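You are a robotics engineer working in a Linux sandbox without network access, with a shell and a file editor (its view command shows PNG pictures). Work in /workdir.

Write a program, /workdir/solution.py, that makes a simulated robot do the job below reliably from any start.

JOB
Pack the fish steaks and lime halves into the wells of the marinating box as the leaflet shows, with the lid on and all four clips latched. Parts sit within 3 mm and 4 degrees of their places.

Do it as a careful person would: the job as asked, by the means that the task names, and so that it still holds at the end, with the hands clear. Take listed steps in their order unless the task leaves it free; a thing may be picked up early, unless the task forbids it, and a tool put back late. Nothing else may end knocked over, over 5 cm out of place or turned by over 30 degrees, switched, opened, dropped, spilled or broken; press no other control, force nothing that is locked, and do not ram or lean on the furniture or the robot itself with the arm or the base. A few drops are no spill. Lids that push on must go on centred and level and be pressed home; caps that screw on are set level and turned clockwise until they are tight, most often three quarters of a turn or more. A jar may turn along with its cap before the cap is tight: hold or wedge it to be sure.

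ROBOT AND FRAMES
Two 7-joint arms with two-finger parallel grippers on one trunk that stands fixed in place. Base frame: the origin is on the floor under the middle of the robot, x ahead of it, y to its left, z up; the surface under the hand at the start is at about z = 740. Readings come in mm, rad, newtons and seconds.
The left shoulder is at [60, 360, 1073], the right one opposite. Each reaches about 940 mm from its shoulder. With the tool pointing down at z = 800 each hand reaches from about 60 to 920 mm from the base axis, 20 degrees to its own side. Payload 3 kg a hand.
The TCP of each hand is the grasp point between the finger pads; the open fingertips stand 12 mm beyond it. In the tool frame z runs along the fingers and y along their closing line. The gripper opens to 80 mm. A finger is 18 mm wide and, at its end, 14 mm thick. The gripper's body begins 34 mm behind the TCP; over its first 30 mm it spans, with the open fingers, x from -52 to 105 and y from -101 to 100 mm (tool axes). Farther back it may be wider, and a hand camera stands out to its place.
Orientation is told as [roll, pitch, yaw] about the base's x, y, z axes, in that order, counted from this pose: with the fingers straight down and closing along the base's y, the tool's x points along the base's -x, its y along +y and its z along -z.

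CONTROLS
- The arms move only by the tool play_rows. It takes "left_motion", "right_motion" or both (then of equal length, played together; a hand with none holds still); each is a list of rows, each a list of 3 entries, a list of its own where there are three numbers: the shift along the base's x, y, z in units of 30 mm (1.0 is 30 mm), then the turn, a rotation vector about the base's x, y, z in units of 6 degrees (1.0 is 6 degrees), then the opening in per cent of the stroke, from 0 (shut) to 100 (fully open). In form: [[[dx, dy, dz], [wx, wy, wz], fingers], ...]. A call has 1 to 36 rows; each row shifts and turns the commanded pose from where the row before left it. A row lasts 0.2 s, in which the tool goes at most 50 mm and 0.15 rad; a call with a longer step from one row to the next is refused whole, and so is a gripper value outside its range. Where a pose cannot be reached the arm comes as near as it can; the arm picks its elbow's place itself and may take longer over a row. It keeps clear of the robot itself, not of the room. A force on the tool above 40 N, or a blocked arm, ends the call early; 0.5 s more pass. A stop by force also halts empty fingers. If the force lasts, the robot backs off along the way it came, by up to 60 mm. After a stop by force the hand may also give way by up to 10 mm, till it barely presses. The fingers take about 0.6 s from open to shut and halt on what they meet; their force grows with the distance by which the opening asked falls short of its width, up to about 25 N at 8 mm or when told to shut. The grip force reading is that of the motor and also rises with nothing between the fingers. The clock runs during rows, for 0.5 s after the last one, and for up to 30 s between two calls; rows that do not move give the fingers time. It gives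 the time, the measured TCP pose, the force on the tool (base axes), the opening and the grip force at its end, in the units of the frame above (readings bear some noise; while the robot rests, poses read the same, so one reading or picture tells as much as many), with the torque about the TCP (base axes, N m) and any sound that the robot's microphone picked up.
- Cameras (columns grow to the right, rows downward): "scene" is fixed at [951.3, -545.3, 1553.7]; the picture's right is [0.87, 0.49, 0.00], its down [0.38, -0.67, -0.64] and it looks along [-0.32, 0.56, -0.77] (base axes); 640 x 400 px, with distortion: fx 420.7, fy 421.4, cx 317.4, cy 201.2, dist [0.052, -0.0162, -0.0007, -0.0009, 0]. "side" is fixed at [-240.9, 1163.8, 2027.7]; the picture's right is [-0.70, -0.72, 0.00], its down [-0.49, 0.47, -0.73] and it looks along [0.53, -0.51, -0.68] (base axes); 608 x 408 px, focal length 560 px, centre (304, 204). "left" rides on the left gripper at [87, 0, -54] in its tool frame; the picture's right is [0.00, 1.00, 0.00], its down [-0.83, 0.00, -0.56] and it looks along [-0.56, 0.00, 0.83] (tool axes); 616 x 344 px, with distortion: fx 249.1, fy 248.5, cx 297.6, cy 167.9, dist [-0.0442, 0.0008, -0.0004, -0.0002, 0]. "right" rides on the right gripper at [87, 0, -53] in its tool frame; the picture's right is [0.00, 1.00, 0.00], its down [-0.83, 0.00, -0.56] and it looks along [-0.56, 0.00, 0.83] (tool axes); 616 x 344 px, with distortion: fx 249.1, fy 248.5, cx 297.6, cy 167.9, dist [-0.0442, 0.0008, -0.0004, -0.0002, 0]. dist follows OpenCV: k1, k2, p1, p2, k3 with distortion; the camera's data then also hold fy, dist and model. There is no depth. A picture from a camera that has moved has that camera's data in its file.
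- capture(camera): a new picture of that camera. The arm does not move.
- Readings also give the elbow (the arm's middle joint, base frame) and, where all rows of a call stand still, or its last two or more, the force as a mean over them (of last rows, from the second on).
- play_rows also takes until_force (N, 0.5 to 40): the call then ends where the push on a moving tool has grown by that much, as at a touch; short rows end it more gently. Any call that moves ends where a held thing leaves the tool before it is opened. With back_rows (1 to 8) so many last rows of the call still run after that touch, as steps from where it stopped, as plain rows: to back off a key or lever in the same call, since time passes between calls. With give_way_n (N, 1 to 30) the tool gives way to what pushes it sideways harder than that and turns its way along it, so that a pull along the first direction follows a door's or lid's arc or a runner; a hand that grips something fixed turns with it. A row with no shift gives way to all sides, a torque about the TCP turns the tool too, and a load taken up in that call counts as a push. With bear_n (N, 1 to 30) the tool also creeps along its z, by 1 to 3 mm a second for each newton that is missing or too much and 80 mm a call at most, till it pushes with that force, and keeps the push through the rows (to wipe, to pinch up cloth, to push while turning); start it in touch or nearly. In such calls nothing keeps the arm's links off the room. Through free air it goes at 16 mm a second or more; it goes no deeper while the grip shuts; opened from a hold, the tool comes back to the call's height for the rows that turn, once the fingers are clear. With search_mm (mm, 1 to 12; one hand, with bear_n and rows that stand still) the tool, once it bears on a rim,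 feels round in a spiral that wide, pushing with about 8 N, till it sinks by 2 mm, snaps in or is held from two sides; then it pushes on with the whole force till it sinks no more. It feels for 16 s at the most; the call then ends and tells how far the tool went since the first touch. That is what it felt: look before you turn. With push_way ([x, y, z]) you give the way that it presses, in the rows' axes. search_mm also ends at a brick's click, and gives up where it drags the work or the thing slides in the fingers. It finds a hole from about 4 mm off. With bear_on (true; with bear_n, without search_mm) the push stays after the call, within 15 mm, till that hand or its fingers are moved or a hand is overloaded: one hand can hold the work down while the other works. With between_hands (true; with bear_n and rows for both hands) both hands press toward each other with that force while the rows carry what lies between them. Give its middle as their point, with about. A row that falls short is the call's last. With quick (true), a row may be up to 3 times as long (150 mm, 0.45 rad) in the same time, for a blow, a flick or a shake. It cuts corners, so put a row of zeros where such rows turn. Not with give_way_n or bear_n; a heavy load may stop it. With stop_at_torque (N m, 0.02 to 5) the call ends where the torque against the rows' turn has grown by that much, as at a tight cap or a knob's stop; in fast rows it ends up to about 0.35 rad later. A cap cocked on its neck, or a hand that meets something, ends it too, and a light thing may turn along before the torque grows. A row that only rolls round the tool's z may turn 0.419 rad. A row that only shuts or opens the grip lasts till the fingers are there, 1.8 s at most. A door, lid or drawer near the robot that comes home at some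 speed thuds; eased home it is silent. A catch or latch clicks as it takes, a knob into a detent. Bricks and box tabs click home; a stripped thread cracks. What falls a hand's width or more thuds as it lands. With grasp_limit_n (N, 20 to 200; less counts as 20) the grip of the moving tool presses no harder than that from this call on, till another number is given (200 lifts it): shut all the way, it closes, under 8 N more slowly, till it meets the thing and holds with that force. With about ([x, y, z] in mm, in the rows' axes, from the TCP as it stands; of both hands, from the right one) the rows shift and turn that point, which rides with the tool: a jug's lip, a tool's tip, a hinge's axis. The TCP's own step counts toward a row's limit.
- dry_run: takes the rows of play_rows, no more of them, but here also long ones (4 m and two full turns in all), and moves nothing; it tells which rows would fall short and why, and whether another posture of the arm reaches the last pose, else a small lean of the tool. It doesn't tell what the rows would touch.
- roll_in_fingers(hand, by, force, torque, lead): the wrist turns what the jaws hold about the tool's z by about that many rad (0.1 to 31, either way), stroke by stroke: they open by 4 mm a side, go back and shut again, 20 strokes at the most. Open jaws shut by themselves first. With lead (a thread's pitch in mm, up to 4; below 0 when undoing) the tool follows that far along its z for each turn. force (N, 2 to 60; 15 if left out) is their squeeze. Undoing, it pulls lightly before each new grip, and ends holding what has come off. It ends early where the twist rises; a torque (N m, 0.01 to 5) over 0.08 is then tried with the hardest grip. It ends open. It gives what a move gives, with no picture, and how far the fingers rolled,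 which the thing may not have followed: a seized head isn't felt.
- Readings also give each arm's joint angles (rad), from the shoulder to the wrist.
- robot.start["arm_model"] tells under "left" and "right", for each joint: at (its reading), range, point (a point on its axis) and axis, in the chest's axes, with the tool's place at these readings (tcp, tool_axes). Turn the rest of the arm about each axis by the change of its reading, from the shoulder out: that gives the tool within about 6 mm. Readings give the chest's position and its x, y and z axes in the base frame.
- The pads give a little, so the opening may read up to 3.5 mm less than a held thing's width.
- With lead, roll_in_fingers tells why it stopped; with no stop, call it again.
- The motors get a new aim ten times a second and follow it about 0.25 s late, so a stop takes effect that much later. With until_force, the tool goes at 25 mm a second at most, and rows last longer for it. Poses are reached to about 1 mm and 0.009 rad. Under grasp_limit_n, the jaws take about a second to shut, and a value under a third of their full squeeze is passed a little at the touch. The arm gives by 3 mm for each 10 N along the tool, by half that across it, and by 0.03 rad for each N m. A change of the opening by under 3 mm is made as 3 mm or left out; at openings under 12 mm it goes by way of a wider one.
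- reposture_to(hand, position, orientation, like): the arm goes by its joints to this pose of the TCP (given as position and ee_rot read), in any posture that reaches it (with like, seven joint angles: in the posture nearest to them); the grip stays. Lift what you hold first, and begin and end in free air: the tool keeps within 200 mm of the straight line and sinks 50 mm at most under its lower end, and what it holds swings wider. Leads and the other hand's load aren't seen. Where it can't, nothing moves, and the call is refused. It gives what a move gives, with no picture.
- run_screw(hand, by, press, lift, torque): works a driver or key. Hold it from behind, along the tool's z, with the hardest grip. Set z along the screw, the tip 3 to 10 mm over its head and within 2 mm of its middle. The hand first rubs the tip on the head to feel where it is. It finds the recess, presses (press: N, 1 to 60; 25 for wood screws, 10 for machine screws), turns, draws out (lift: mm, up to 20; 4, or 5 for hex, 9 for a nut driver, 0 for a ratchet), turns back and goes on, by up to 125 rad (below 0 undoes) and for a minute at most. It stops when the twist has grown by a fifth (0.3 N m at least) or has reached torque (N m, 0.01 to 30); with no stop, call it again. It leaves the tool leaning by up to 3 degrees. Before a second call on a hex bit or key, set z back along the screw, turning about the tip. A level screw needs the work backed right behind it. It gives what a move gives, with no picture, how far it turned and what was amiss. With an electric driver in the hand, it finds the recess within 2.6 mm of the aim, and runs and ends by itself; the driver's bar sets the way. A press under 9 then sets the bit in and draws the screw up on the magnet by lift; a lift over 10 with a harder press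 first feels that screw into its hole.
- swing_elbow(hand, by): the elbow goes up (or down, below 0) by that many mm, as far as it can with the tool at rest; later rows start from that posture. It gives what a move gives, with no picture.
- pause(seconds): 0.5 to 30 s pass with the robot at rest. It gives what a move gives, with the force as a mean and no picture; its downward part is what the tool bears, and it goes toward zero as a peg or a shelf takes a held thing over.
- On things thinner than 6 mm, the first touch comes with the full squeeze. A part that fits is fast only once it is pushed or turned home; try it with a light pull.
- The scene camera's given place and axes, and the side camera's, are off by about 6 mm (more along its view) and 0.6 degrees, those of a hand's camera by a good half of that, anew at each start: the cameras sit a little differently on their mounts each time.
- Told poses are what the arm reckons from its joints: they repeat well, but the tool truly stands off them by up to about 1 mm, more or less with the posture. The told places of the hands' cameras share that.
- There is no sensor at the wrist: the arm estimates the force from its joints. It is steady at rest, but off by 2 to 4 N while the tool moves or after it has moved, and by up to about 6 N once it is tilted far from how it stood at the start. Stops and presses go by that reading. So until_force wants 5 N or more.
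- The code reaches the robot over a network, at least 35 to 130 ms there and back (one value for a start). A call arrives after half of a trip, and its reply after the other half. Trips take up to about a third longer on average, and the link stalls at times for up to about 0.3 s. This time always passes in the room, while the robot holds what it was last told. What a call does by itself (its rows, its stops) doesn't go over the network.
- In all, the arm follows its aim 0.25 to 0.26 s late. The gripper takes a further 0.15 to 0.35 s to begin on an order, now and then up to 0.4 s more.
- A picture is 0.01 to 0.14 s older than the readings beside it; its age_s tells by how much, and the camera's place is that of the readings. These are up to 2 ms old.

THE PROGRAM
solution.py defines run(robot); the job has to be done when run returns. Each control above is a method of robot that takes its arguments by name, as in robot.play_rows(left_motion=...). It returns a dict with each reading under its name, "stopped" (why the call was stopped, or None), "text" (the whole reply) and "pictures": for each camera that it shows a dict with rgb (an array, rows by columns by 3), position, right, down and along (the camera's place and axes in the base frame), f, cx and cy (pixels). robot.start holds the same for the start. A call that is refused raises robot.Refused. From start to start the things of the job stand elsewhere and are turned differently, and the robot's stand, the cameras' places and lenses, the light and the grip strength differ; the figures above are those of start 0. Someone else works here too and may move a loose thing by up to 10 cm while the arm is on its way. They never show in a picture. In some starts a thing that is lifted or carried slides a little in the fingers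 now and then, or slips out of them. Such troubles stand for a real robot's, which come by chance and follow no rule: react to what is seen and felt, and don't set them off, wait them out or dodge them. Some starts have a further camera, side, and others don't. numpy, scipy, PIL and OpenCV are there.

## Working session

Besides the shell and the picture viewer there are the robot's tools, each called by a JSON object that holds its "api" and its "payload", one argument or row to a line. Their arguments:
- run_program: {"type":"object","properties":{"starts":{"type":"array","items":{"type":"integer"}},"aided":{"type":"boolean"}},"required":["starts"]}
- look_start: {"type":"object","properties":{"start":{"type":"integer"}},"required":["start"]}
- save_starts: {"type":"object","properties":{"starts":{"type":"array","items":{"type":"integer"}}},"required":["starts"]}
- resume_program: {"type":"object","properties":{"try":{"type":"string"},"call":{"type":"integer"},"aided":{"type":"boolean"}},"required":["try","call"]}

Start 0 reads:
t: 0.0
left_position: [561.0, 220.5, 987.6]
left_ee_rot: [0.0, 0.0, 0.0]
left_ft_force: [0.0, 0.0, 0.0]
left_moment: [0.0, 0.0, 0.0]
left_opening: 79.9
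left_finger_force: 0.0
left_joint angles: [0.192, 0.023, 0.079, 2.272, -0.002, 0.846, 0.272]
left_elbow: [146.9, 336.0, 1387.2]
right_position: [492.9, -236.5, 1039.5]
right_ee_rot: [0.0, -0.002, 0.002]
right_ft_force: [0.0, 0.0, 0.0]
right_moment: [0.0, 0.0, 0.0]
right_opening: 79.9
right_finger_force: 0.0
right_joint angles: [0.134, -0.258, 0.14, 2.438, 0.042, 0.958, 0.244]
right_elbow: [57.0, -348.9, 1399.1]
chest position: [-0.1, 0.0, 1073.0]
chest axes: [[1.0, -0.0002, 0.0], [0.0002, 1.0, 0.0], [0.0, 0.0, 1.0]]
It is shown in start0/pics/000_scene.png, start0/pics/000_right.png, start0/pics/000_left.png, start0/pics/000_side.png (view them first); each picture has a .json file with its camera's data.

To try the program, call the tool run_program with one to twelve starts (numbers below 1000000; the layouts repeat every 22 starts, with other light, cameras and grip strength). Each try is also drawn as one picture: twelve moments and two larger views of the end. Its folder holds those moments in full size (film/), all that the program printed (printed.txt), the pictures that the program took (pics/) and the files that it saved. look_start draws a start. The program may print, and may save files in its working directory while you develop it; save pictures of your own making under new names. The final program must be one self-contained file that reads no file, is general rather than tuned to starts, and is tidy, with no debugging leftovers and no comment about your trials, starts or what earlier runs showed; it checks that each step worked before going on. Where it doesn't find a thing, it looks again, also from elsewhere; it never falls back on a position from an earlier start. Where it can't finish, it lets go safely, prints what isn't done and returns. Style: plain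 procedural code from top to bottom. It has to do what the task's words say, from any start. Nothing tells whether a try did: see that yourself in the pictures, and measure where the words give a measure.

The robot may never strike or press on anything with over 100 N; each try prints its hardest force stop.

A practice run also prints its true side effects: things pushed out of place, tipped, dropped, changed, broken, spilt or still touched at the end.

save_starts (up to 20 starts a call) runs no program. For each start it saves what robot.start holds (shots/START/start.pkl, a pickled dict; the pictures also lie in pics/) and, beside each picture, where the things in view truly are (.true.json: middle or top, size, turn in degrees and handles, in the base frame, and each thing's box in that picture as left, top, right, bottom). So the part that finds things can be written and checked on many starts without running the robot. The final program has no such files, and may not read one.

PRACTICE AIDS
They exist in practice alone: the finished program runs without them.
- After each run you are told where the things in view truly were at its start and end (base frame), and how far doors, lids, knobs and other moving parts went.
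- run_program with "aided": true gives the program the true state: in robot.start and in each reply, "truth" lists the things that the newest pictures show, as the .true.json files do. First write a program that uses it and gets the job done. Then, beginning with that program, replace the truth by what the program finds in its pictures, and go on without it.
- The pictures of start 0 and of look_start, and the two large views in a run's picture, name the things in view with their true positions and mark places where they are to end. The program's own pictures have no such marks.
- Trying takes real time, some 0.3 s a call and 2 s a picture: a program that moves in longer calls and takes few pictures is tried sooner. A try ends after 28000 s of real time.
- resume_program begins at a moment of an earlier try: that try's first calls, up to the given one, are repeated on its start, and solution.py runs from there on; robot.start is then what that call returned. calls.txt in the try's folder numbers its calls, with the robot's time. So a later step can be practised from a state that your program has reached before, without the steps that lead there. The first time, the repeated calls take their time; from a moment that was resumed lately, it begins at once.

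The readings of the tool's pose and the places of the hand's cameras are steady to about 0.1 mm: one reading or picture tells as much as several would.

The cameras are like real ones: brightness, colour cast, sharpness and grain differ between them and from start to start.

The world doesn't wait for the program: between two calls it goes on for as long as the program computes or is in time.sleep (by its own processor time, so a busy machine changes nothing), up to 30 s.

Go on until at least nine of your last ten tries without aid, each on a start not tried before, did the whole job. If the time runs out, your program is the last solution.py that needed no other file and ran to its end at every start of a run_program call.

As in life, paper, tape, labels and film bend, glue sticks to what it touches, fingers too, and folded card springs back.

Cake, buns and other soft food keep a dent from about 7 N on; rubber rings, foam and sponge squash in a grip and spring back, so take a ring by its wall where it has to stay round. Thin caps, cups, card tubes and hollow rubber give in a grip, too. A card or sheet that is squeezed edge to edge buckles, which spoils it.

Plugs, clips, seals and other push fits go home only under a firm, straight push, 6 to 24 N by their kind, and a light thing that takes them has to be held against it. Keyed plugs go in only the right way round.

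```bash
cd /workdir; ls -laR . | head -60; for f in start0/pics/*.json; do echo $f; cat $f; echo; done
```

```text
.:
total 16
drwxr-xr-x  4 agent agent 4096 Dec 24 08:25 .
drwxr-xr-x 22 root  root  4096 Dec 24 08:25 ..
drwxr-xr-x  2 agent agent 4096 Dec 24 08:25 pics
drwxr-xr-x  3 agent agent 4096 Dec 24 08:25 start0

./pics:
total 8
drwxr-xr-x 2 agent agent 4096 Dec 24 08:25 .
drwxr-xr-x 4 agent agent 4096 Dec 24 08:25 ..

./start0:
total 12
drwxr-xr-x 3 agent agent 4096 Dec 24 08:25 .
drwxr-xr-x 4 agent agent 4096 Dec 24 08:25 ..
drwxr-xr-x 2 agent agent 4096 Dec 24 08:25 pics

./start0/pics:
total 1408
drwxr-xr-x 2 agent agent   4096 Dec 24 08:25 .
drwxr-xr-x 3 agent agent   4096 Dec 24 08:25 ..
-rw-r--r-- 1 agent agent    275 Jan  1  1970 000_left.json
-rw-r--r-- 1 agent agent 297954 Jan  1  1970 000_left.png
-rw-r--r-- 1 agent agent    271 Jan  1  1970 000_right.json
-rw-r--r-- 1 agent agent 332594 Jan  1  1970 000_right.png
-rw-r--r-- 1 agent agent    275 Jan  1  1970 000_scene.json
-rw-r--r-- 1 agent agent 423522 Jan  1  1970 000_scene.png
-rw-r--r-- 1 agent agent    199 Jan  1  1970 000_side.json
-rw-r--r-- 1 agent agent 354105 Jan  1  1970 000_side.png
start0/pics/000_left.json
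{"position": [474.8, 220.3, 1040.6], "right": [0.0012, 1.0, -0.0005], "down": [0.8269, -0.0006, 0.5624], "along": [0.5624, -0.0011, -0.8269], "f": 249.1, "cx": 297.6, "cy": 167.9, "fy": 248.5, "dist": [-0.0442, 0.0008, -0.0004, -0.0002, 0], "model": "radial", "age_s": 0.053}
start0/pics/000_right.json
{"position": [405.4, -236.9, 1092.0], "right": [-0.001, 1.0, -0.0007], "down": [0.8256, 0.0012, 0.5643], "along": [0.5643, 0.0, -0.8256], "f": 249.1, "cx": 297.6, "cy": 167.9, "fy": 248.5, "dist": [-0.0442, 0.0008, -0.0004, -0.0002, 0], "model": "radial", "age_s": 0.054}
start0/pics/000_scene.json
{"position": [951.3, -545.3, 1553.7], "right": [0.8708, 0.4916, 0.0], "down": [0.3768, -0.6675, -0.6422], "along": [-0.3157, 0.5593, -0.7665], "f": 420.7, "cx": 317.4, "cy": 201.2, "fy": 421.4, "dist": [0.052, -0.0162, -0.0007, -0.0009, 0], "model": "radial", "age_s": 0.039}
start0/pics/000_side.json
{"position": [-240.9, 1163.8, 2027.7], "right": [-0.6956, -0.7184, 0.0], "down": [-0.4887, 0.4732, -0.7329], "along": [0.5265, -0.5099, -0.6803], "f": 560.5, "cx": 304.0, "cy": 204.0, "age_s": 0.041}
```

View /workdir/start0/pics/000_scene.png

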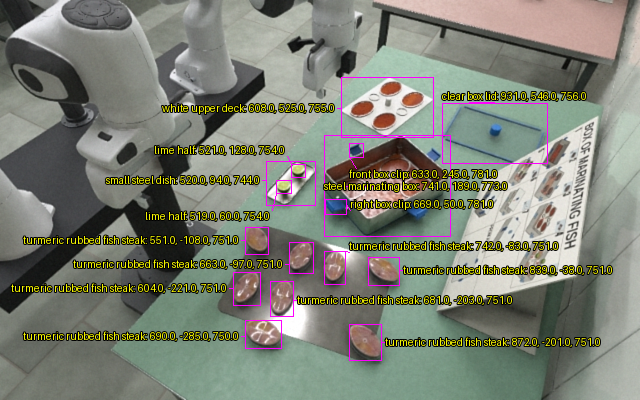

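View /workdir/start0/pics/000_right.png

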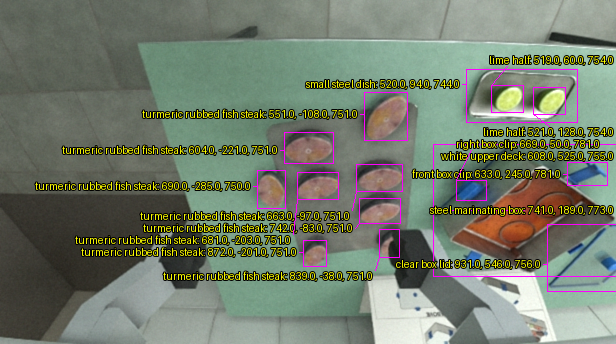

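View /workdir/start0/pics/000_left.png

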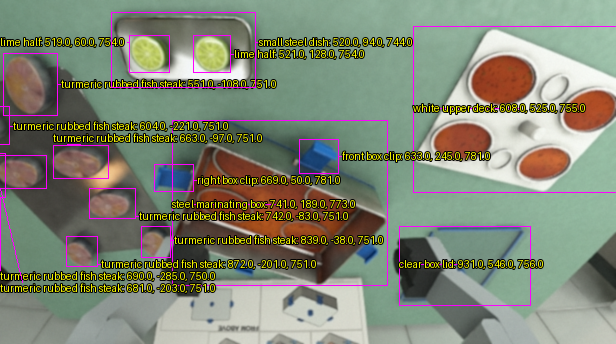

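View /workdir/start0/pics/000_side.png

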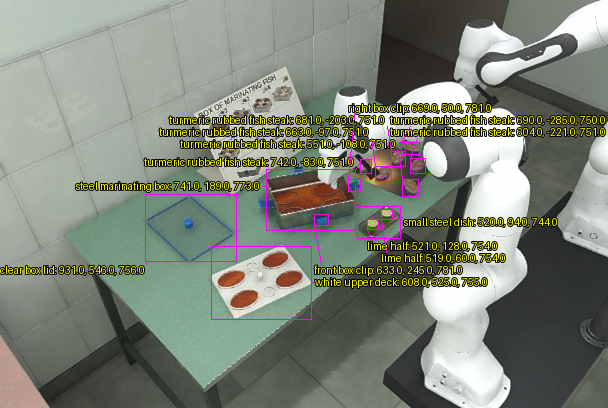

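{"api": "save_starts", "payload": {
  "starts": [0,1,2,3,4,5,6,7,8,9,10,11]
}}

```text
shots/0: start.pkl, pics/000_scene.true.json, pics/000_right.true.json, pics/000_left.true.json, pics/000_side.true.json
shots/1: start.pkl, pics/000_scene.true.json, pics/000_right.true.json, pics/000_left.true.json, pics/000_side.true.json
shots/2: start.pkl, pics/000_scene.true.json, pics/000_right.true.json, pics/000_left.true.json, pics/000_side.true.json
shots/3: start.pkl, pics/000_scene.true.json, pics/000_right.true.json, pics/000_left.true.json, pics/000_side.true.json
shots/4: start.pkl, pics/000_scene.true.json, pics/000_right.true.json, pics/000_left.true.json, pics/000_side.true.json
shots/5: start.pkl, pics/000_scene.true.json, pics/000_right.true.json, pics/000_left.true.json, pics/000_side.true.json
shots/6: start.pkl, pics/000_scene.true.json, pics/000_right.true.json, pics/000_left.true.json, pics/000_side.true.json
shots/7: start.pkl, pics/000_scene.true.json, pics/000_right.true.json, pics/000_left.true.json, pics/000_side.true.json
shots/8: start.pkl, pics/000_scene.true.json, pics/000_right.true.json, pics/000_left.true.json, pics/000_side.true.json
shots/9: start.pkl, pics/000_scene.true.json, pics/000_right.true.json, pics/000_left.true.json, pics/000_side.true.json
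shots/10: start.pkl, pics/000_scene.true.json, pics/000_right.true.json, pics/000_left.true.json, pics/000_side.true.json
shots/11: start.pkl, pics/000_scene.true.json, pics/000_right.true.json, pics/000_left.true.json, pics/000_side.true.json
```

```bash
cd /workdir; ls -R shots | head -40; cat shots/0/pics/*scene*.true.json; nproc; free -g; python3 -c "import cv2,scipy,numpy;print(cv2.__version__,scipy.__version__,numpy.__version__)"; pip list 2>/dev/null
```

```text
shots:
0
1
10
11
2
3
4
5
6
7
8
9

shots/0:
pics
start.pkl

shots/0/pics:
000_left.json
000_left.png
000_left.true.json
000_right.json
000_right.png
000_right.true.json
000_scene.json
000_scene.png
000_scene.true.json
000_side.json
000_side.png
000_side.true.json

shots/1:
pics
start.pkl

shots/1/pics:
000_left.json
000_left.png
000_left.true.json
{"time_s": 0.0, "things": [{"name": "steel marinating box", "centre": [741.0, 189.0, 773.0], "size": [256.0, 186.0, 66.0], "yaw": -118.0, "tilt": 0, "foot_top_z": [740.0, 806.0], "box": [324, 135, 450, 236]}, {"name": "white upper deck", "centre": [608.0, 525.0, 755.0], "size": [247.0, 177.0, 30.0], "yaw": -104.0, "tilt": 0, "foot_top_z": [740.0, 770.0], "box": [341, 77, 433, 137]}, {"name": "clear box lid", "centre": [931.0, 546.0, 756.0], "size": [258.0, 188.0, 32.0], "yaw": 180.0, "tilt": 0, "foot_top_z": [740.0, 772.0], "box": [442, 103, 547, 163]}, {"name": "turmeric rubbed fish steak", "centre": [551.0, -108.0, 751.0], "size": [76.0, 48.0, 18.0], "yaw": -30.0, "tilt": 0, "foot_top_z": [742.0, 760.0], "box": [245, 227, 268, 254]}, {"name": "turmeric rubbed fish steak", "centre": [604.0, -221.0, 751.0], "size": [76.0, 48.0, 18.0], "yaw": -84.0, "tilt": 0, "foot_top_z": [742.0, 760.0], "box": [233, 272, 260, 305]}, {"name": "turmeric rubbed fish steak", "centre":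 [663.0, -97.0, 751.0], "size": [76.0, 48.0, 18.0], "yaw": -82.0, "tilt": 0, "foot_top_z": [742.0, 760.0], "box": [289, 242, 313, 273]}, {"name": "turmeric rubbed fish steak", "centre": [690.0, -285.0, 750.0], "size": [76.0, 48.0, 18.0], "yaw": -174.0, "tilt": 3, "foot_top_z": [740.0, 761.0], "box": [245, 320, 281, 348]}, {"name": "turmeric rubbed fish steak", "centre": [742.0, -83.0, 751.0], "size": [76.0, 48.0, 18.0], "yaw": -71.0, "tilt": 0, "foot_top_z": [742.0, 760.0], "box": [324, 251, 345, 284]}, {"name": "turmeric rubbed fish steak", "centre": [681.0, -203.0, 751.0], "size": [76.0, 48.0, 18.0], "yaw": -71.0, "tilt": 0, "foot_top_z": [742.0, 760.0], "box": [270, 281, 293, 316]}, {"name": "turmeric rubbed fish steak", "centre": [839.0, -38.0, 751.0], "size": [76.0, 48.0, 18.0], "yaw": 168.0, "tilt": 0, "foot_top_z": [742.0, 760.0], "box": [368, 257, 399, 285]}, {"name": "turmeric rubbed fish steak", "centre": [872.0, -201.0, 751.0], "size": [76.0, 48.0, 18.0], "yaw": 161.0, "tilt": 0, "foot_top_z": [742.0, 760.0], "box": [349, 324, 381, 360]}, {"name": "lime half", "centre": [521.0, 128.0, 754.0], "size": [36.0, 35.0, 20.0], "yaw": -92.0, "tilt": 0, "foot_top_z": [744.0, 764.0], "box": [291, 164, 305, 177]}, {"name": "lime half", "centre": [519.0, 60.0, 754.0], "size": [36.0, 35.0, 20.0], "yaw": -92.0, "tilt": 0, "foot_top_z": [744.0, 764.0], "box": [276, 180, 291, 193]}, {"name": "front box clip", "centre": [633.0, 245.0, 781.0], "handles": [[624.0, 250.0, 777.0]], "moves": "turns", "axis": [-0.46, -0.89, 0.0], "pivot": [655.0, 234.0, 773.0], "now": 70.0, "shut_open": [0.0, 70.0], "box": [349, 143, 363, 157]}, {"name": "small steel dish", "centre": [520.0, 94.0, 744.0], "size": [150.0, 70.0, 8.0], "yaw": -92.0, "tilt": 0, "foot_top_z": [740.0, 748.0], "box": [266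, 161, 315, 205]}, {"name": "right box clip", "centre": [669.0, 50.0, 781.0], "handles": [[664.0, 40.0, 777.0]], "moves": "turns", "axis": [0.89, -0.46, 0.0], "pivot": [680.0, 71.0, 773.0], "now": 70.0, "shut_open": [0.0, 70.0], "box": [325, 199, 346, 214]}]}2
               total        used        free      shared  buff/cache   available
Mem:               3           0           3           0           0           3
Swap:              0           0           0
4.12.0 1.16.1 2.3.5
```

{"api": "save_starts", "payload": {
  "starts": [12,13,14,15,16,17,18,19,20,21]
}}

```text
shots/12: start.pkl, pics/000_scene.true.json, pics/000_right.true.json, pics/000_left.true.json, pics/000_side.true.json
shots/13: start.pkl, pics/000_scene.true.json, pics/000_right.true.json, pics/000_left.true.json, pics/000_side.true.json
shots/14: start.pkl, pics/000_scene.true.json, pics/000_right.true.json, pics/000_left.true.json, pics/000_side.true.json
shots/15: start.pkl, pics/000_scene.true.json, pics/000_right.true.json, pics/000_left.true.json, pics/000_side.true.json
shots/16: start.pkl, pics/000_scene.true.json, pics/000_right.true.json, pics/000_left.true.json, pics/000_side.true.json
shots/17: start.pkl, pics/000_scene.true.json, pics/000_right.true.json, pics/000_left.true.json, pics/000_side.true.json
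shots/18: start.pkl, pics/000_scene.true.json, pics/000_right.true.json, pics/000_left.true.json, pics/000_side.true.json
shots/19: start.pkl, pics/000_scene.true.json, pics/000_right.true.json, pics/000_left.true.json, pics/000_side.true.json
shots/20: start.pkl, pics/000_scene.true.json, pics/000_right.true.json, pics/000_left.true.json, pics/000_side.true.json
shots/21: start.pkl, pics/000_scene.true.json, pics/000_right.true.json, pics/000_left.true.json, pics/000_side.true.json
```

```bash
cd /workdir; mkdir -p tmp; cat > mont.py <<'E'
import sys,cv2,numpy as np
def mont(files,out,cols=3,scale=1):
    ims=[cv2.imread(f) if isinstance(f,str) else f for f in files]
    ims=[cv2.resize(i,None,fx=scale,fy=scale,interpolation=cv2.INTER_CUBIC) for i in ims]
    h=max(i.shape[0] for i in ims);w=max(i.shape[1] for i in ims)
    rows=(len(ims)+cols-1)//cols
    M=np.zeros((rows*h,cols*w,3),np.uint8)
    for k,i in enumerate(ims):
        if i.ndim==2: i=cv2.cvtColor(i,cv2.COLOR_GRAY2BGR)
        M[k//cols*h:k//cols*h+i.shape[0],k%cols*w:k%cols*w+i.shape[1]]=i
        if isinstance(files[k],str): cv2.putText(M,files[k][-34:],(k%cols*w+3,k//cols*h+12),0,0.4,(0,255,255),1)
    cv2.imwrite(out,M)
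if __name__=='__main__':
    mont(sys.argv[4:],sys.argv[1],int(sys.argv[2]),float(sys.argv[3]))
E
python3 mont.py tmp/m.png 3 1 $(for i in 0 1 2 3 4 5 6 7 8 9 10 11; do echo shots/$i/pics/000_scene.png; done)
python3 -c "
import pickle
s=pickle.load(open('shots/0/start.pkl','rb'))
for k,v in s.items():
    if k=='pictures':
        for c in v: print(c,{a:(b if a!='rgb' else b.shape) for a,b in v[c].items()})
    else: print(k,repr(v)[:2500])
"
```

```text
stopped None
text 't: 0.0\nleft_position: [561.0, 220.5, 987.6]\nleft_ee_rot: [0.0, 0.0, 0.0]\nleft_ft_force: [0.0, 0.0, 0.0]\nleft_moment: [0.0, 0.0, 0.0]\nleft_opening: 79.9\nleft_finger_force: 0.0\nleft_joint angles: [0.192, 0.023, 0.079, 2.272, -0.002, 0.846, 0.272]\nleft_elbow: [146.9, 336.0, 1387.2]\nright_position: [492.9, -236.5, 1039.5]\nright_ee_rot: [0.0, -0.002, 0.002]\nright_ft_force: [0.0, 0.0, 0.0]\nright_moment: [0.0, 0.0, 0.0]\nright_opening: 79.9\nright_finger_force: 0.0\nright_joint angles: [0.134, -0.258, 0.14, 2.438, 0.042, 0.958, 0.244]\nright_elbow: [57.0, -348.9, 1399.1]\nchest position: [-0.1, 0.0, 1073.0]\nchest axes: [[1.0, -0.0002, 0.0], [0.0002, 1.0, 0.0], [0.0, 0.0, 1.0]]'
t 0.0
left_position [561.0, 220.5, 987.6]
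left_ee_rot [0.0, 0.0, 0.0]
left_ft_force [0.0, 0.0, 0.0]
left_moment [0.0, 0.0, 0.0]
left_opening 79.9
left_finger_force 0.0
left_joint angles [0.192, 0.023, 0.079, 2.272, -0.002, 0.846, 0.272]
left_elbow [146.9, 336.0, 1387.2]
right_position [492.9, -236.5, 1039.5]
right_ee_rot [0.0, -0.002, 0.002]
right_ft_force [0.0, 0.0, 0.0]
right_moment [0.0, 0.0, 0.0]
right_opening 79.9
right_finger_force 0.0
right_joint angles [0.134, -0.258, 0.14, 2.438, 0.042, 0.958, 0.244]
right_elbow [57.0, -348.9, 1399.1]
chest position [-0.1, 0.0, 1073.0]
chest axes [[1.0, -0.0002, 0.0], [0.0002, 1.0, 0.0], [0.0, 0.0, 1.0]]
scene {'position': array([ 951.3, -545.3, 1553.7]), 'right': array([0.8708, 0.4916, 0.    ]), 'down': array([ 0.3768, -0.6675, -0.6422]), 'along': array([-0.3157,  0.5593, -0.7665]), 'f': 420.7, 'cx': 317.4, 'cy': 201.2, 'fy': 421.4, 'dist': array([ 0.052 , -0.0162, -0.0007, -0.0009,  0.    ]), 'model': 'radial', 'age_s': 0.039, 'rgb': (400, 640, 3)}
right {'position': array([ 405.4, -236.9, 1092. ]), 'right': array([-1.e-03,  1.e+00, -7.e-04]), 'down': array([0.8256, 0.0012, 0.5643]), 'along': array([ 0.5643,  0.    , -0.8256]), 'f': 249.1, 'cx': 297.6, 'cy': 167.9, 'fy': 248.5, 'dist': array([-0.0442,  0.0008, -0.0004, -0.0002,  0.    ]), 'model': 'radial', 'age_s': 0.054, 'rgb': (344, 616, 3)}
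left {'position': array([ 474.8,  220.3, 1040.6]), 'right': array([ 1.2e-03,  1.0e+00, -5.0e-04]), 'down': array([ 8.269e-01, -6.000e-04,  5.624e-01]), 'along': array([ 0.5624, -0.0011, -0.8269]), 'f': 249.1, 'cx': 297.6, 'cy': 167.9, 'fy': 248.5, 'dist': array([-0.0442,  0.0008, -0.0004, -0.0002,  0.    ]), 'model': 'radial', 'age_s': 0.053, 'rgb': (344, 616, 3)}
side {'position': array([-240.9, 1163.8, 2027.7]), 'right': array([-0.6956, -0.7184,  0.    ]), 'down': array([-0.4887,  0.4732, -0.7329]), 'along': array([ 0.5265, -0.5099, -0.6803]), 'f': 560.5, 'cx': 304.0, 'cy': 204.0, 'age_s': 0.041, 'rgb': (408, 608, 3)}
arm_model {'left': {'at': [0.19251, 0.02286, 0.07889, 2.2719, -0.00227, 0.84736, 0.27262], 'range': [[-2.86234, 2.86234], [-1.72788, 1.72788], [-2.86234, 2.86234], [0.10472, 3.03687], [-2.86234, 2.86234], [-0.57596, 3.12414], [-3.64774, 2.07694]], 'point': [[60.0, 360.0, 0.0], [60.0, 360.0, 0.0], [67.1, 358.6, 315.9], [146.5, 336.5, 314.0], [476.3, 244.4, 121.6], [476.3, 244.4, 121.6], [561.0, 220.7, 14.6]], 'axis': [[0.0, 0.0, -1.0], [0.1914, 0.9815, 0.0], [-0.0224, 0.0044, -0.9997], [0.2681, 0.9634, -0.0018], [-0.7216, 0.2021, 0.6622], [0.2696, 0.963, -0.0001], [0.0003, 0.0, 1.0]], 'slides': [False, False, False, False, False, False, False], 'tcp': [561.0, 220.6, -85.4], 'tool_axes': [[-1.0, 0.0004, 0.0003], [0.0004, 1.0, 0.0], [-0.0003, 0.0, -1.0]]}, 'right': {'at': [0.13526, -0.25779, 0.1391, 2.43805, 0.04206, 0.95749, 0.244], 'range': [[-2.86234, 2.86234], [-1.72788, 1.72788], [-2.86234, 2.86234], [0.10472, 3.03687], [-2.86234, 2.86234], [-0.57596, 3.12414], [-3.64774, 2.07694]], 'point': [[60.0, -360.0, 0.0], [60.0, -360.0, 0.0], [-19.8, -370.9, 305.6], [56.9, -348.9, 326.4], [407.0, -257.7, 173.5], [407.0, -257.7, 173.5], [492.6, -236.4, 66.6]], 'axis':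 [[0.0, 0.0, 1.0], [-0.1348, 0.9909, 0.0], [-0.2526, -0.0344, 0.967], [-0.2663, 0.9632, -0.0353], [0.7944, 0.1986, -0.574], [-0.2431, 0.97, -0.0009], [0.0021, -0.0004, -1.0]], 'slides': [False, False, False, False, False, False, False], 'tcp': [492.8, -236.4, -33.4], 'tool_axes': [[-1.0, -0.0016, -0.0021], [-0.0016, 1.0, -0.0004], [0.0021, -0.0004, -1.0]]}}
```

View /workdir/tmp/m.png

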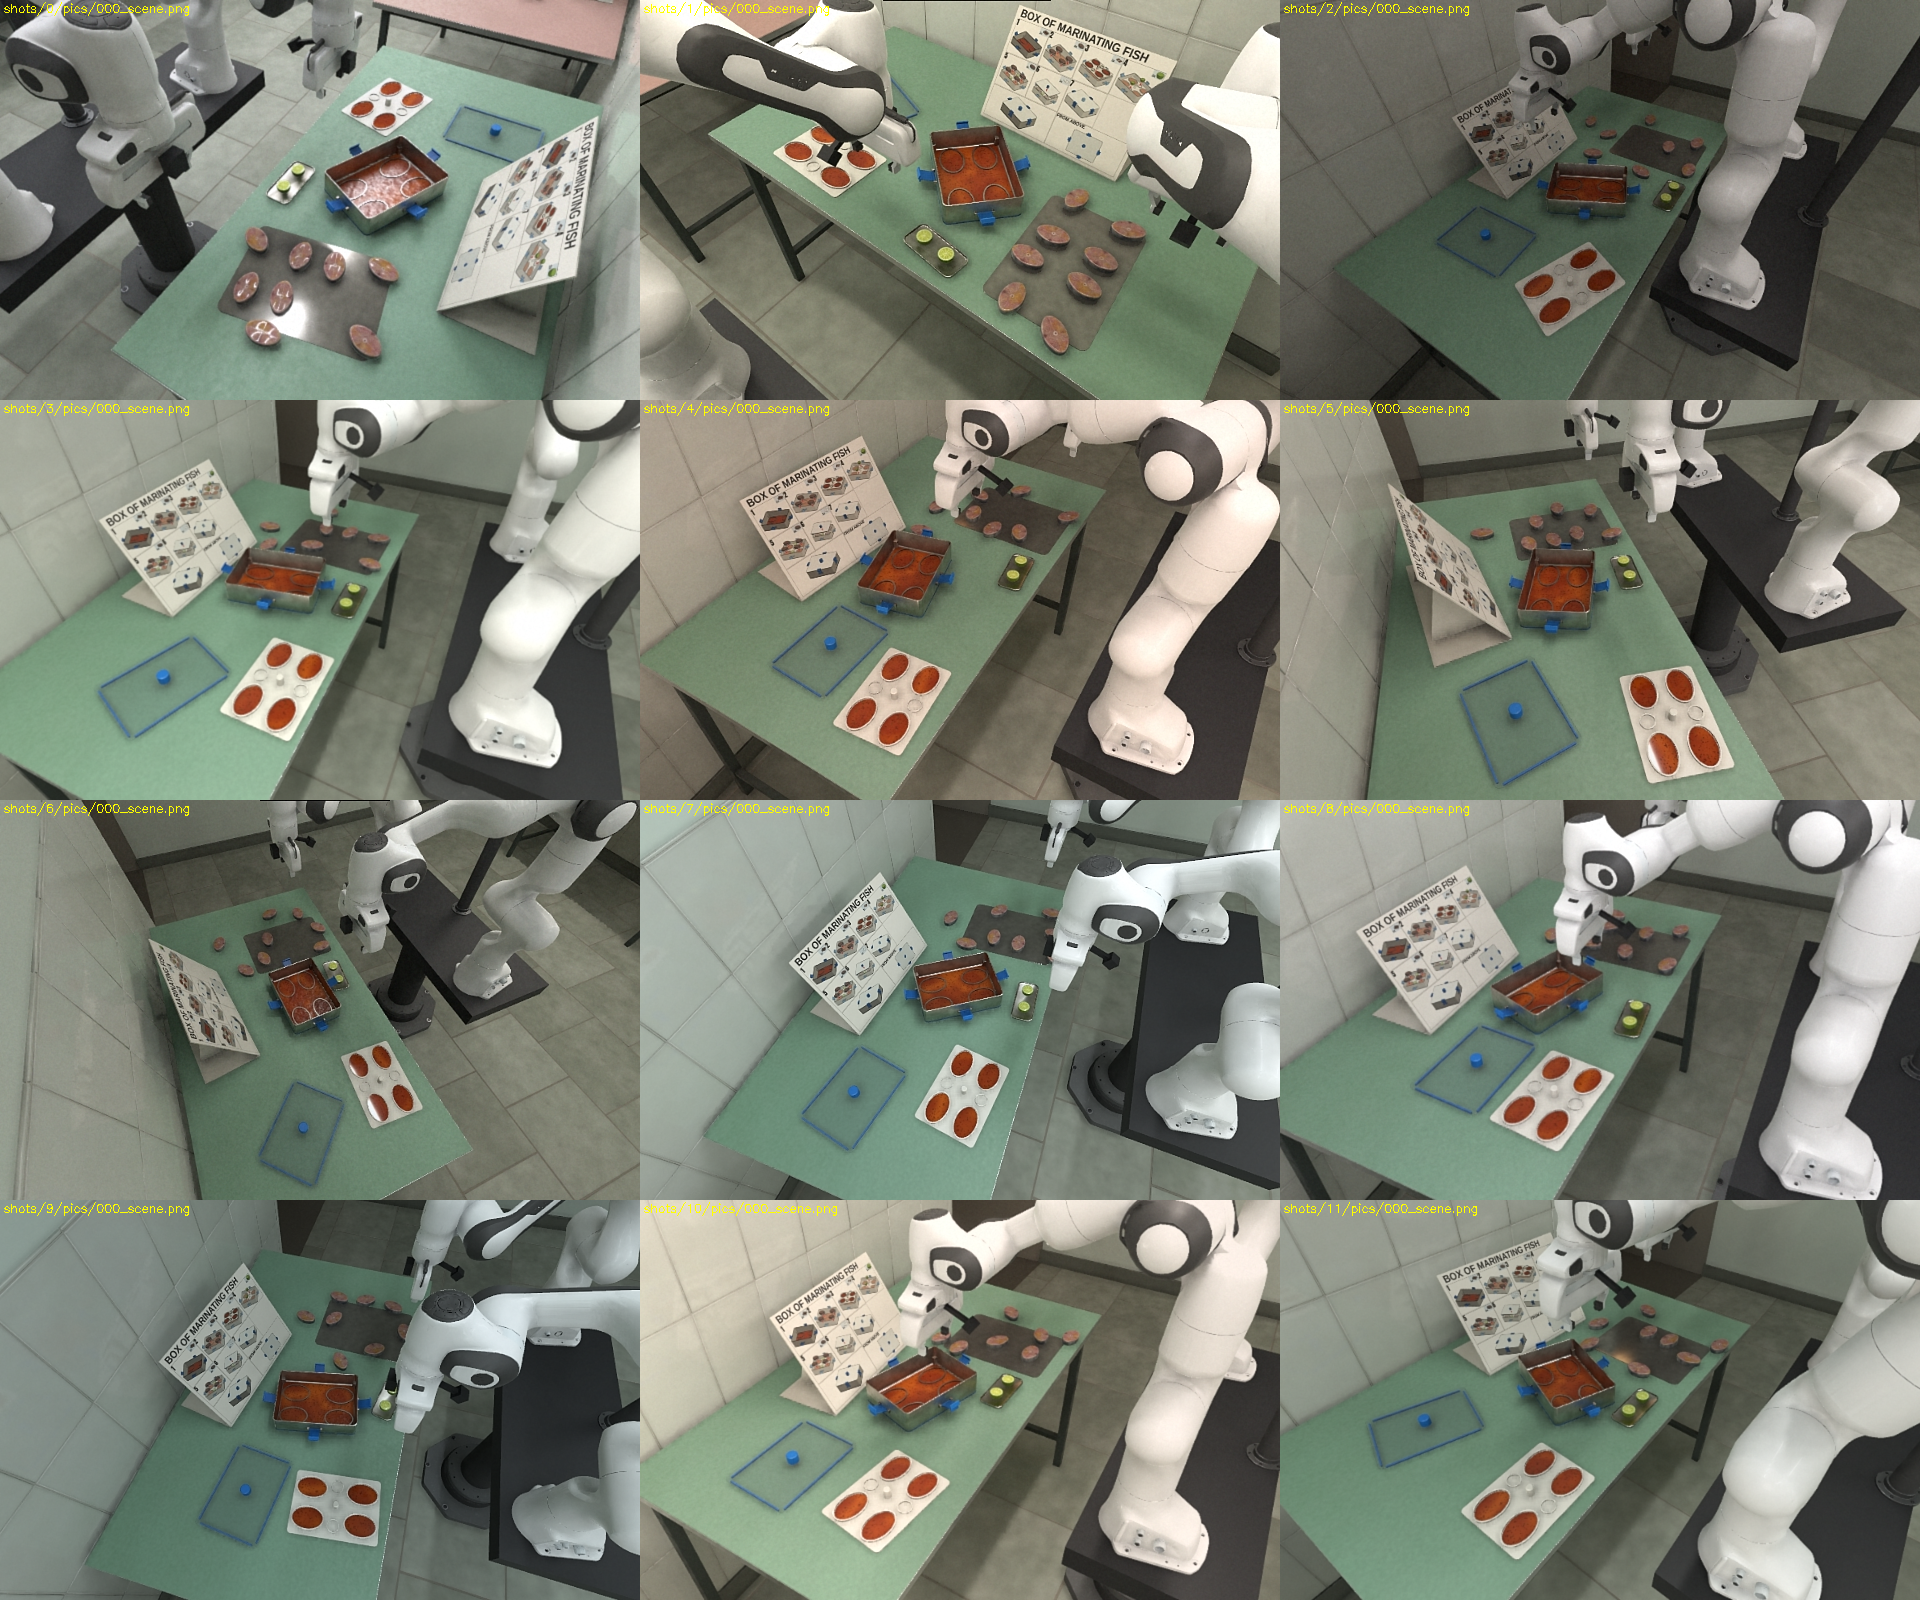

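```bash
cd /workdir; cat > tr.py <<'E'
import json,glob,pickle,numpy as np
def truth(i):
    T={}
    for f in glob.glob(f'shots/{i}/pics/*.true.json'):
        for t in json.load(open(f))['things']:
            T[(t['name'],tuple(t.get('centre',t.get('top',[]))))]=t
    return list(T.values())
if __name__=='__main__':
  names=set()
  for i in range(22):
    s=pickle.load(open(f'shots/{i}/start.pkl','rb'))
    T=truth(i)
    o=f"{i} cams={len(s['pictures'])} ch={s['chest position']} sh={s['arm_model']['left']['point'][0]} "
    for n in ['steel marinating box','white upper deck','clear box lid','small steel dish']:
        for t in T:
            if t['name']==n: o+=f" {n.split()[-1]}={[int(v) for v in t['centre']]},{int(t['yaw'])}"
    print(o)
    print('     ',[(int(t['centre'][0]),int(t['centre'][1]),int(t['yaw']),t['tilt']) for t in T if 'fish' in t['name']])
    names|={(t['name'],tuple(t.get('size',[]))) for t in T}
  print(names)
E
python3 tr.py; python3 -c "
from tr import *
for t in truth(1): 
    if 'fish' not in t['name']: print(t)"
```

```text
0 cams=4 ch=[-0.1, 0.0, 1073.0] sh=[60.0, 360.0, 0.0]  box=[741, 189, 773],-118 deck=[608, 525, 755],-104 lid=[931, 546, 756],180 dish=[520, 94, 744],-92
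      [(551, -108, -30, 0), (604, -221, -84, 0), (663, -97, -82, 0), (690, -285, -174, 3), (742, -83, -71, 0), (681, -203, -71, 0), (839, -38, 168, 0), (872, -201, 161, 0)]
1 cams=4 ch=[-0.1, 0.1, 1073.2] sh=[60.0, 360.0, 0.0]  box=[742, 275, 773],47 deck=[585, 622, 755],-93 lid=[832, 701, 756],-113 dish=[519, 217, 744],-97
      [(517, 17, 1, 0), (499, -89, -127, 4), (622, 45, -90, 0), (629, -85, -96, 0), (704, 30, -79, 0), (709, -82, -92, 0), (832, 40, -10, 3), (818, -96, 111, 0)]
2 cams=4 ch=[0.1, 0.1, 1073.0] sh=[60.0, 360.0, 0.0]  box=[494, 289, 773],27 deck=[351, 603, 755],-112 lid=[654, 608, 756],1
      [(249, -4, 93, 0), (281, -181, 89, 0), (368, -99, 107, 0), (517, -248, -73, 0), (618, -56, 52, 0), (603, 88, 23, 0), (734, -103, -71, 0), (395, 91, 166, 0)]
3 cams=4 ch=[0.0, -0.0, 1073.1] sh=[60.0, 360.0, 0.0]  box=[681, 160, 773],11 deck=[505, 472, 755],90 lid=[755, 579, 756],68 dish=[462, 128, 744],-89
      [(462, -50, -8, 0), (483, -203, 19, 0), (673, -185, 114, 0), (715, -309, -6, 0), (675, -70, -160, 0), (813, -15, -102, 0), (867, -118, -169, 0), (586, -196, -101, 0), (610, -125, -90, 0)]
4 cams=4 ch=[-0.1, -0.0, 1073.1] sh=[60.0, 360.0, 0.0]  box=[733, 225, 773],-77 deck=[531, 570, 755],94 lid=[753, 531, 756],-93
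      [(547, -119, 117, 0), (446, -271, 54, 0), (814, 28, -175, 0), (643, -327, 52, 2), (628, -92, -99, 0), (841, -111, 79, 0), (719, -133, -81, 0), (753, -232, 161, 0), (599, -189, -90, 0)]
5 cams=4 ch=[0.0, -0.0, 1073.2] sh=[60.0, 360.0, 0.0]  box=[681, 176, 773],71 deck=[534, 620, 755],-95 lid=[853, 520, 756],-75
      [(457, -51, 14, 0), (487, -208, 67, 0), (569, -85, -95, 0), (868, -173, 170, 0), (650, -68, -81, 0), (599, -253, 84, 2), (730, -70, -81, 0), (686, -187, -92, 0), (610, -125, -90, 0)]
6 cams=4 ch=[-0.0, 0.1, 1073.1] sh=[60.0, 360.0, 0.0]  box=[701, 174, 773],92 deck=[596, 571, 755],87 lid=[878, 607, 756],44
      [(671, -318, 18, 0), (551, -270, 85, 2), (866, -42, -55, 0), (533, -40, 7, 0), (928, -226, -116, 0), (731, -169, 80, 0), (780, -70, -81, 0), (503, -148, -58, 0), (660, -125, -90, 0)]
7 cams=4 ch=[0.2, 0.0, 1073.0] sh=[60.0, 360.0, 0.0]  box=[742, 238, 773],-145 deck=[601, 555, 755],-97 lid=[880, 667, 756],80 dish=[520, 196, 744],-85
      [(530, -233, -174, 3), (495, -123, -10, 0), (608, -35, -90, 0), (700, -34, 97, 0), (480, -27, -79, 5), (887, -75, 82, 0), (785, 31, 6, 0), (724, -177, -124, 0), (651, -90, -87, 0)]
8 cams=4 ch=[-0.2, 0.2, 1073.1] sh=[60.0, 360.0, 0.0]  box=[758, 126, 773],-108 deck=[568, 438, 755],86 lid=[781, 431, 756],-92 dish=[512, 113, 744],-83
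      [(510, -152, 78, 0), (538, -366, 79, 2), (654, -169, 111, 0), (634, -301, 97, 0), (775, -164, 8, 0), (769, -286, -162, 0), (911, -165, 114, 0), (779, -379, -10, 0), (655, -226, -88, 0)]
9 cams=4 ch=[-0.0, -0.1, 1073.1] sh=[60.0, 360.0, 0.0]  box=[742, 191, 773],-168 deck=[603, 485, 755],-173 lid=[859, 515, 756],-95 dish=[522, 104, 744],-100
      [(711, -2, 128, 0), (517, -189, -70, 0), (686, -311, -154, 3), (607, -82, -151, 0), (783, -184, 61, 0), (578, -304, -22, 3), (888, -167, 166, 0), (791, -298, 163, 4), (660, -175, -90, 0)]
10 cams=4 ch=[-0.1, -0.1, 1073.0] sh=[60.0, 360.0, 0.0]  box=[695, 225, 773],-107 deck=[564, 573, 755],-98 lid=[824, 601, 756],-92
      [(521, -207, 115, 0), (435, -247, 82, 4), (666, -287, 136, 0), (628, -106, -125, 0), (795, -38, -106, 3), (903, -132, -87, 0), (716, -14, 81, 0), (511, -99, -90, 0)]
11 cams=4 ch=[0.1, 0.0, 1073.0] sh=[60.0, 360.0, 0.0]  box=[646, 192, 773],-23 deck=[472, 512, 755],-91 lid=[832, 526, 756],69
      [(423, -131, -174, 0), (378, -254, 81, 3), (517, 6, 1, 3), (520, -180, -98, 0), (677, -300, 155, 0), (600, -181, -95, 0), (715, -6, 77, 3), (768, -124, -117, 0), (560, -125, -90, 0)]
12 cams=4 ch=[-0.0, 0.1, 1072.9] sh=[60.0, 360.0, 0.0]  box=[630, 326, 773],-91 deck=[560, 639, 755],-84 lid=[848, 748, 756],-3
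      [(693, -39, 86, 0), (464, -96, 121, 0), (630, 69, 162, 0), (564, -141, 82, 2), (876, -17, 34, 0), (579, -50, 149, 0), (785, 262, 56, 0), (740, 53, -20, 0), (605, -12, -93, 0)]
13 cams=4 ch=[-0.1, 0.0, 1072.9] sh=[60.0, 360.0, 0.0]  box=[630, 151, 773],-114 deck=[530, 507, 755],-88 lid=[850, 503, 756],78
      [(396, -108, 126, 0), (504, -308, 113, 2), (505, -77, 46, 0), (398, -356, 92, 0), (798, -308, 40, 0), (600, -231, -95, 0), (667, -81, 63, 0), (595, -337, 64, 0), (560, -175, -90, 0)]
14 cams=4 ch=[0.0, 0.0, 1072.9] sh=[60.0, 360.0, 0.0]  box=[639, 269, 773],93 deck=[551, 596, 755],-90 lid=[850, 618, 756],-51 dish=[473, 208, 744],-98
      [(742, 56, -158, 3), (475, -42, 122, 0), (563, 4, 81, 0), (501, -267, -179, 0), (650, -18, -81, 0), (627, -209, 53, 2), (737, -146, 10, 0), (841, -77, -80, 0), (610, -75, -90, 0)]
15 cams=4 ch=[-0.1, 0.1, 1073.0] sh=[60.0, 360.0, 0.0]  box=[619, 197, 773],104 deck=[498, 620, 755],-99 lid=[768, 522, 756],173
      [(442, -63, -89, 0), (432, -171, -99, 0), (551, -88, 13, 0), (512, -178, -103, 0), (716, -90, -79, 0), (725, -180, 160, 3), (502, -260, 178, 3), (702, -279, 106, 2)]
16 cams=4 ch=[-0.0, 0.1, 1073.1] sh=[60.0, 360.0, 0.0]  box=[694, 266, 773],1 deck=[571, 530, 755],-93 lid=[820, 642, 756],-104
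      [(572, -80, 76, 0), (446, -127, -118, 0), (784, -77, -37, 3), (626, 105, 26, 0), (650, -18, -81, 0), (786, 34, -144, 3), (679, -262, 63, 0), (845, -197, 45, 0), (610, -75, -90, 0)]
17 cams=4 ch=[0.0, -0.0, 1072.9] sh=[60.0, 360.0, 0.0]  box=[669, 240, 773],86 deck=[616, 552, 755],-83 lid=[875, 528, 756],3
      [(435, -54, 159, 3), (440, -177, 90, 5), (557, -147, -71, 0), (491, -297, -51, 0), (675, 9, 13, 4), (647, -261, 112, 2), (832, 45, 118, 0), (835, -121, -170, 0), (608, -118, -89, 0)]
18 cams=4 ch=[-0.1, -0.1, 1073.1] sh=[60.0, 360.0, 0.0]  box=[652, 185, 773],-85 deck=[557, 473, 755],-83 lid=[833, 508, 756],-168
      [(514, -213, 76, 0), (607, -106, -109, 0), (832, -280, -151, 2), (634, -338, -87, 2), (803, -7, 3, 0), (821, -160, 23, 3), (719, -111, 122, 0), (614, -248, 8, 0)]
19 cams=4 ch=[-0.0, 0.1, 1072.8] sh=[60.0, 360.0, 0.0]  box=[703, 207, 773],-103 deck=[598, 551, 755],-95 lid=[864, 537, 756],-167 dish=[515, 174, 744],-83
      [(518, -73, -9, 0), (491, -289, 56, 4), (573, -147, -178, 0), (657, -241, 34, 0), (623, -36, 122, 2), (895, -210, 84, 0), (813, -59, -97, 0), (818, -273, -100, 0), (660, -175, -90, 0)]
20 cams=4 ch=[-0.1, 0.1, 1072.9] sh=[60.0, 360.0, 0.0]  box=[645, 291, 773],-82 deck=[534, 592, 755],-98 lid=[886, 619, 756],-59
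      [(442, -10, 169, 3), (529, -127, 39, 0), (570, -18, -92, 0), (820, 166, -94, 0), (653, 17, -82, 0), (625, -154, -111, 0), (731, 62, 81, 2), (749, -90, -116, 0)]
21 cams=4 ch=[-0.1, 0.1, 1073.0] sh=[60.0, 360.0, 0.0]  box=[720, 316, 773],179 deck=[655, 605, 755],-77 lid=[903, 637, 756],-87 dish=[514, 190, 744],-85
      [(620, -239, 160, 0), (814, 38, 81, 0), (719, -181, -2, 0), (620, -80, -98, 0), (696, 68, 18, 0), (700, -81, -95, 0), (490, 35, -157, 3), (810, -133, -71, 0)]
{('steel fish board', (235.0, 330.0, 2.0)), ('turmeric rubbed fish steak', (76.0, 48.0, 18.0)), ('leaflet', (420.0, 193.0, 265.0)), ('lime half', (36.0, 35.0, 20.0)), ('right box clip', ()), ('clear box lid', (258.0, 188.0, 32.0)), ('small steel dish', (150.0, 70.0, 8.0)), ('white upper deck', (247.0, 177.0, 30.0)), ('front box clip', ()), ('steel marinating box', (256.0, 186.0, 66.0)), ('back box clip', ()), ('left box clip', ())}
{'name': 'steel marinating box', 'centre': [742.0, 275.0, 773.0], 'size': [256.0, 186.0, 66.0], 'yaw': 47.0, 'tilt': 0, 'foot_top_z': [740.0, 806.0], 'box': [180, 159, 363, 305]}
{'name': 'white upper deck', 'centre': [585.0, 622.0, 755.0], 'size': [247.0, 177.0, 30.0], 'yaw': -93.0, 'tilt': 0, 'foot_top_z': [740.0, 770.0], 'box': [405, 94, 607, 205]}
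{'name': 'clear box lid', 'centre': [832.0, 701.0, 756.0], 'size': [258.0, 188.0, 32.0], 'yaw': -113.0, 'tilt': 0, 'foot_top_z': [740.0, 772.0], 'box': [434, 213, 560, 295]}
{'name': 'lime half', 'centre': [523.0, 250.0, 754.0], 'size': [36.0, 35.0, 20.0], 'yaw': -97.0, 'tilt': 0, 'foot_top_z': [744.0, 764.0], 'box': [229, 107, 259, 137]}
{'name': 'lime half', 'centre': [514.0, 183.0, 754.0], 'size': [36.0, 35.0, 20.0], 'yaw': -97.0, 'tilt': 0, 'foot_top_z': [744.0, 764.0], 'box': [174, 100, 205, 130]}
{'name': 'small steel dish', 'centre': [519.0, 217.0, 744.0], 'size': [150.0, 70.0, 8.0], 'yaw': -97.0, 'tilt': 0, 'foot_top_z': [740.0, 748.0], 'box': [159, 80, 279, 144]}
{'name': 'back box clip', 'centre': [653.0, 359.0, 781.0], 'handles': [[646.0, 367.0, 777.0]], 'moves': 'turns', 'axis': [-0.69, -0.73, 0.0], 'pivot': [671.0, 343.0, 773.0], 'now': 70.0, 'shut_open': [0.0, 70.0], 'box': [306, 196, 340, 221]}
{'name': 'left box clip', 'centre': [634.0, 162.0, 781.0], 'handles': [[627.0, 154.0, 777.0]], 'moves': 'turns', 'axis': [0.73, -0.69, 0.0], 'pivot': [650.0, 179.0, 773.0], 'now': 70.0, 'shut_open': [0.0, 70.0], 'box': [173, 186, 212, 210]}
```

{"api": "look_start", "payload": {
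  "start": 1
}}

```text
t: 0.0
left_position: [480.1, 316.2, 997.8]
left_ee_rot: [-0.002, 0.0, 0.0]
left_ft_force: [0.0, 0.0, 0.0]
left_moment: [0.0, 0.0, 0.0]
left_opening: 79.9
left_finger_force: 0.1
left_joint angles: [0.026, -0.278, 0.077, 2.578, 0.03, 0.84, 0.082]
left_elbow: [52.1, 353.9, 1399.0]
right_position: [600.0, -192.7, 1069.0]
right_ee_rot: [0.0, 0.0, 0.0]
right_ft_force: [0.0, 0.0, 0.0]
right_moment: [0.0, 0.0, 0.0]
right_opening: 79.9
right_finger_force: 0.1
right_joint angles: [0.218, 0.056, 0.084, 2.005, -0.005, 1.08, 0.305]
right_elbow: [155.9, -332.0, 1383.9]
chest position: [-0.1, 0.1, 1073.2]
chest axes: [[1.0, -0.0002, 0.0], [0.0002, 1.0, 0.0], [0.0, 0.0, 1.0]]
pictures: runs/003_start1/pics/000_scene.png, runs/003_start1/pics/000_right.png, runs/003_start1/pics/000_left.png, runs/003_start1/pics/000_side.png
```

```bash
cd /workdir; python3 -c "
import cv2
a=cv2.imread('shots/1/pics/000_scene.png')[0:200,330:560]
b=cv2.imread('runs/003_start1/pics/000_scene.png')
from mont import *
mont([cv2.resize(a,None,fx=4,fy=4,interpolation=cv2.INTER_CUBIC),cv2.resize(b,None,fx=1.6,fy=1.6,interpolation=cv2.INTER_CUBIC)],'tmp/m.png',2)
from tr import *
for i in range(22):
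  for t in truth(i):
    if t['name']=='leaflet': print(i,t)
"
```

```text
2 {'name': 'leaflet', 'centre': [812.0, 241.0, 873.0], 'size': [420.0, 193.0, 265.0], 'yaw': -90.0, 'tilt': 0, 'foot_top_z': [740.0, 1005.0], 'box': [28, 148, 421, 364]}
```

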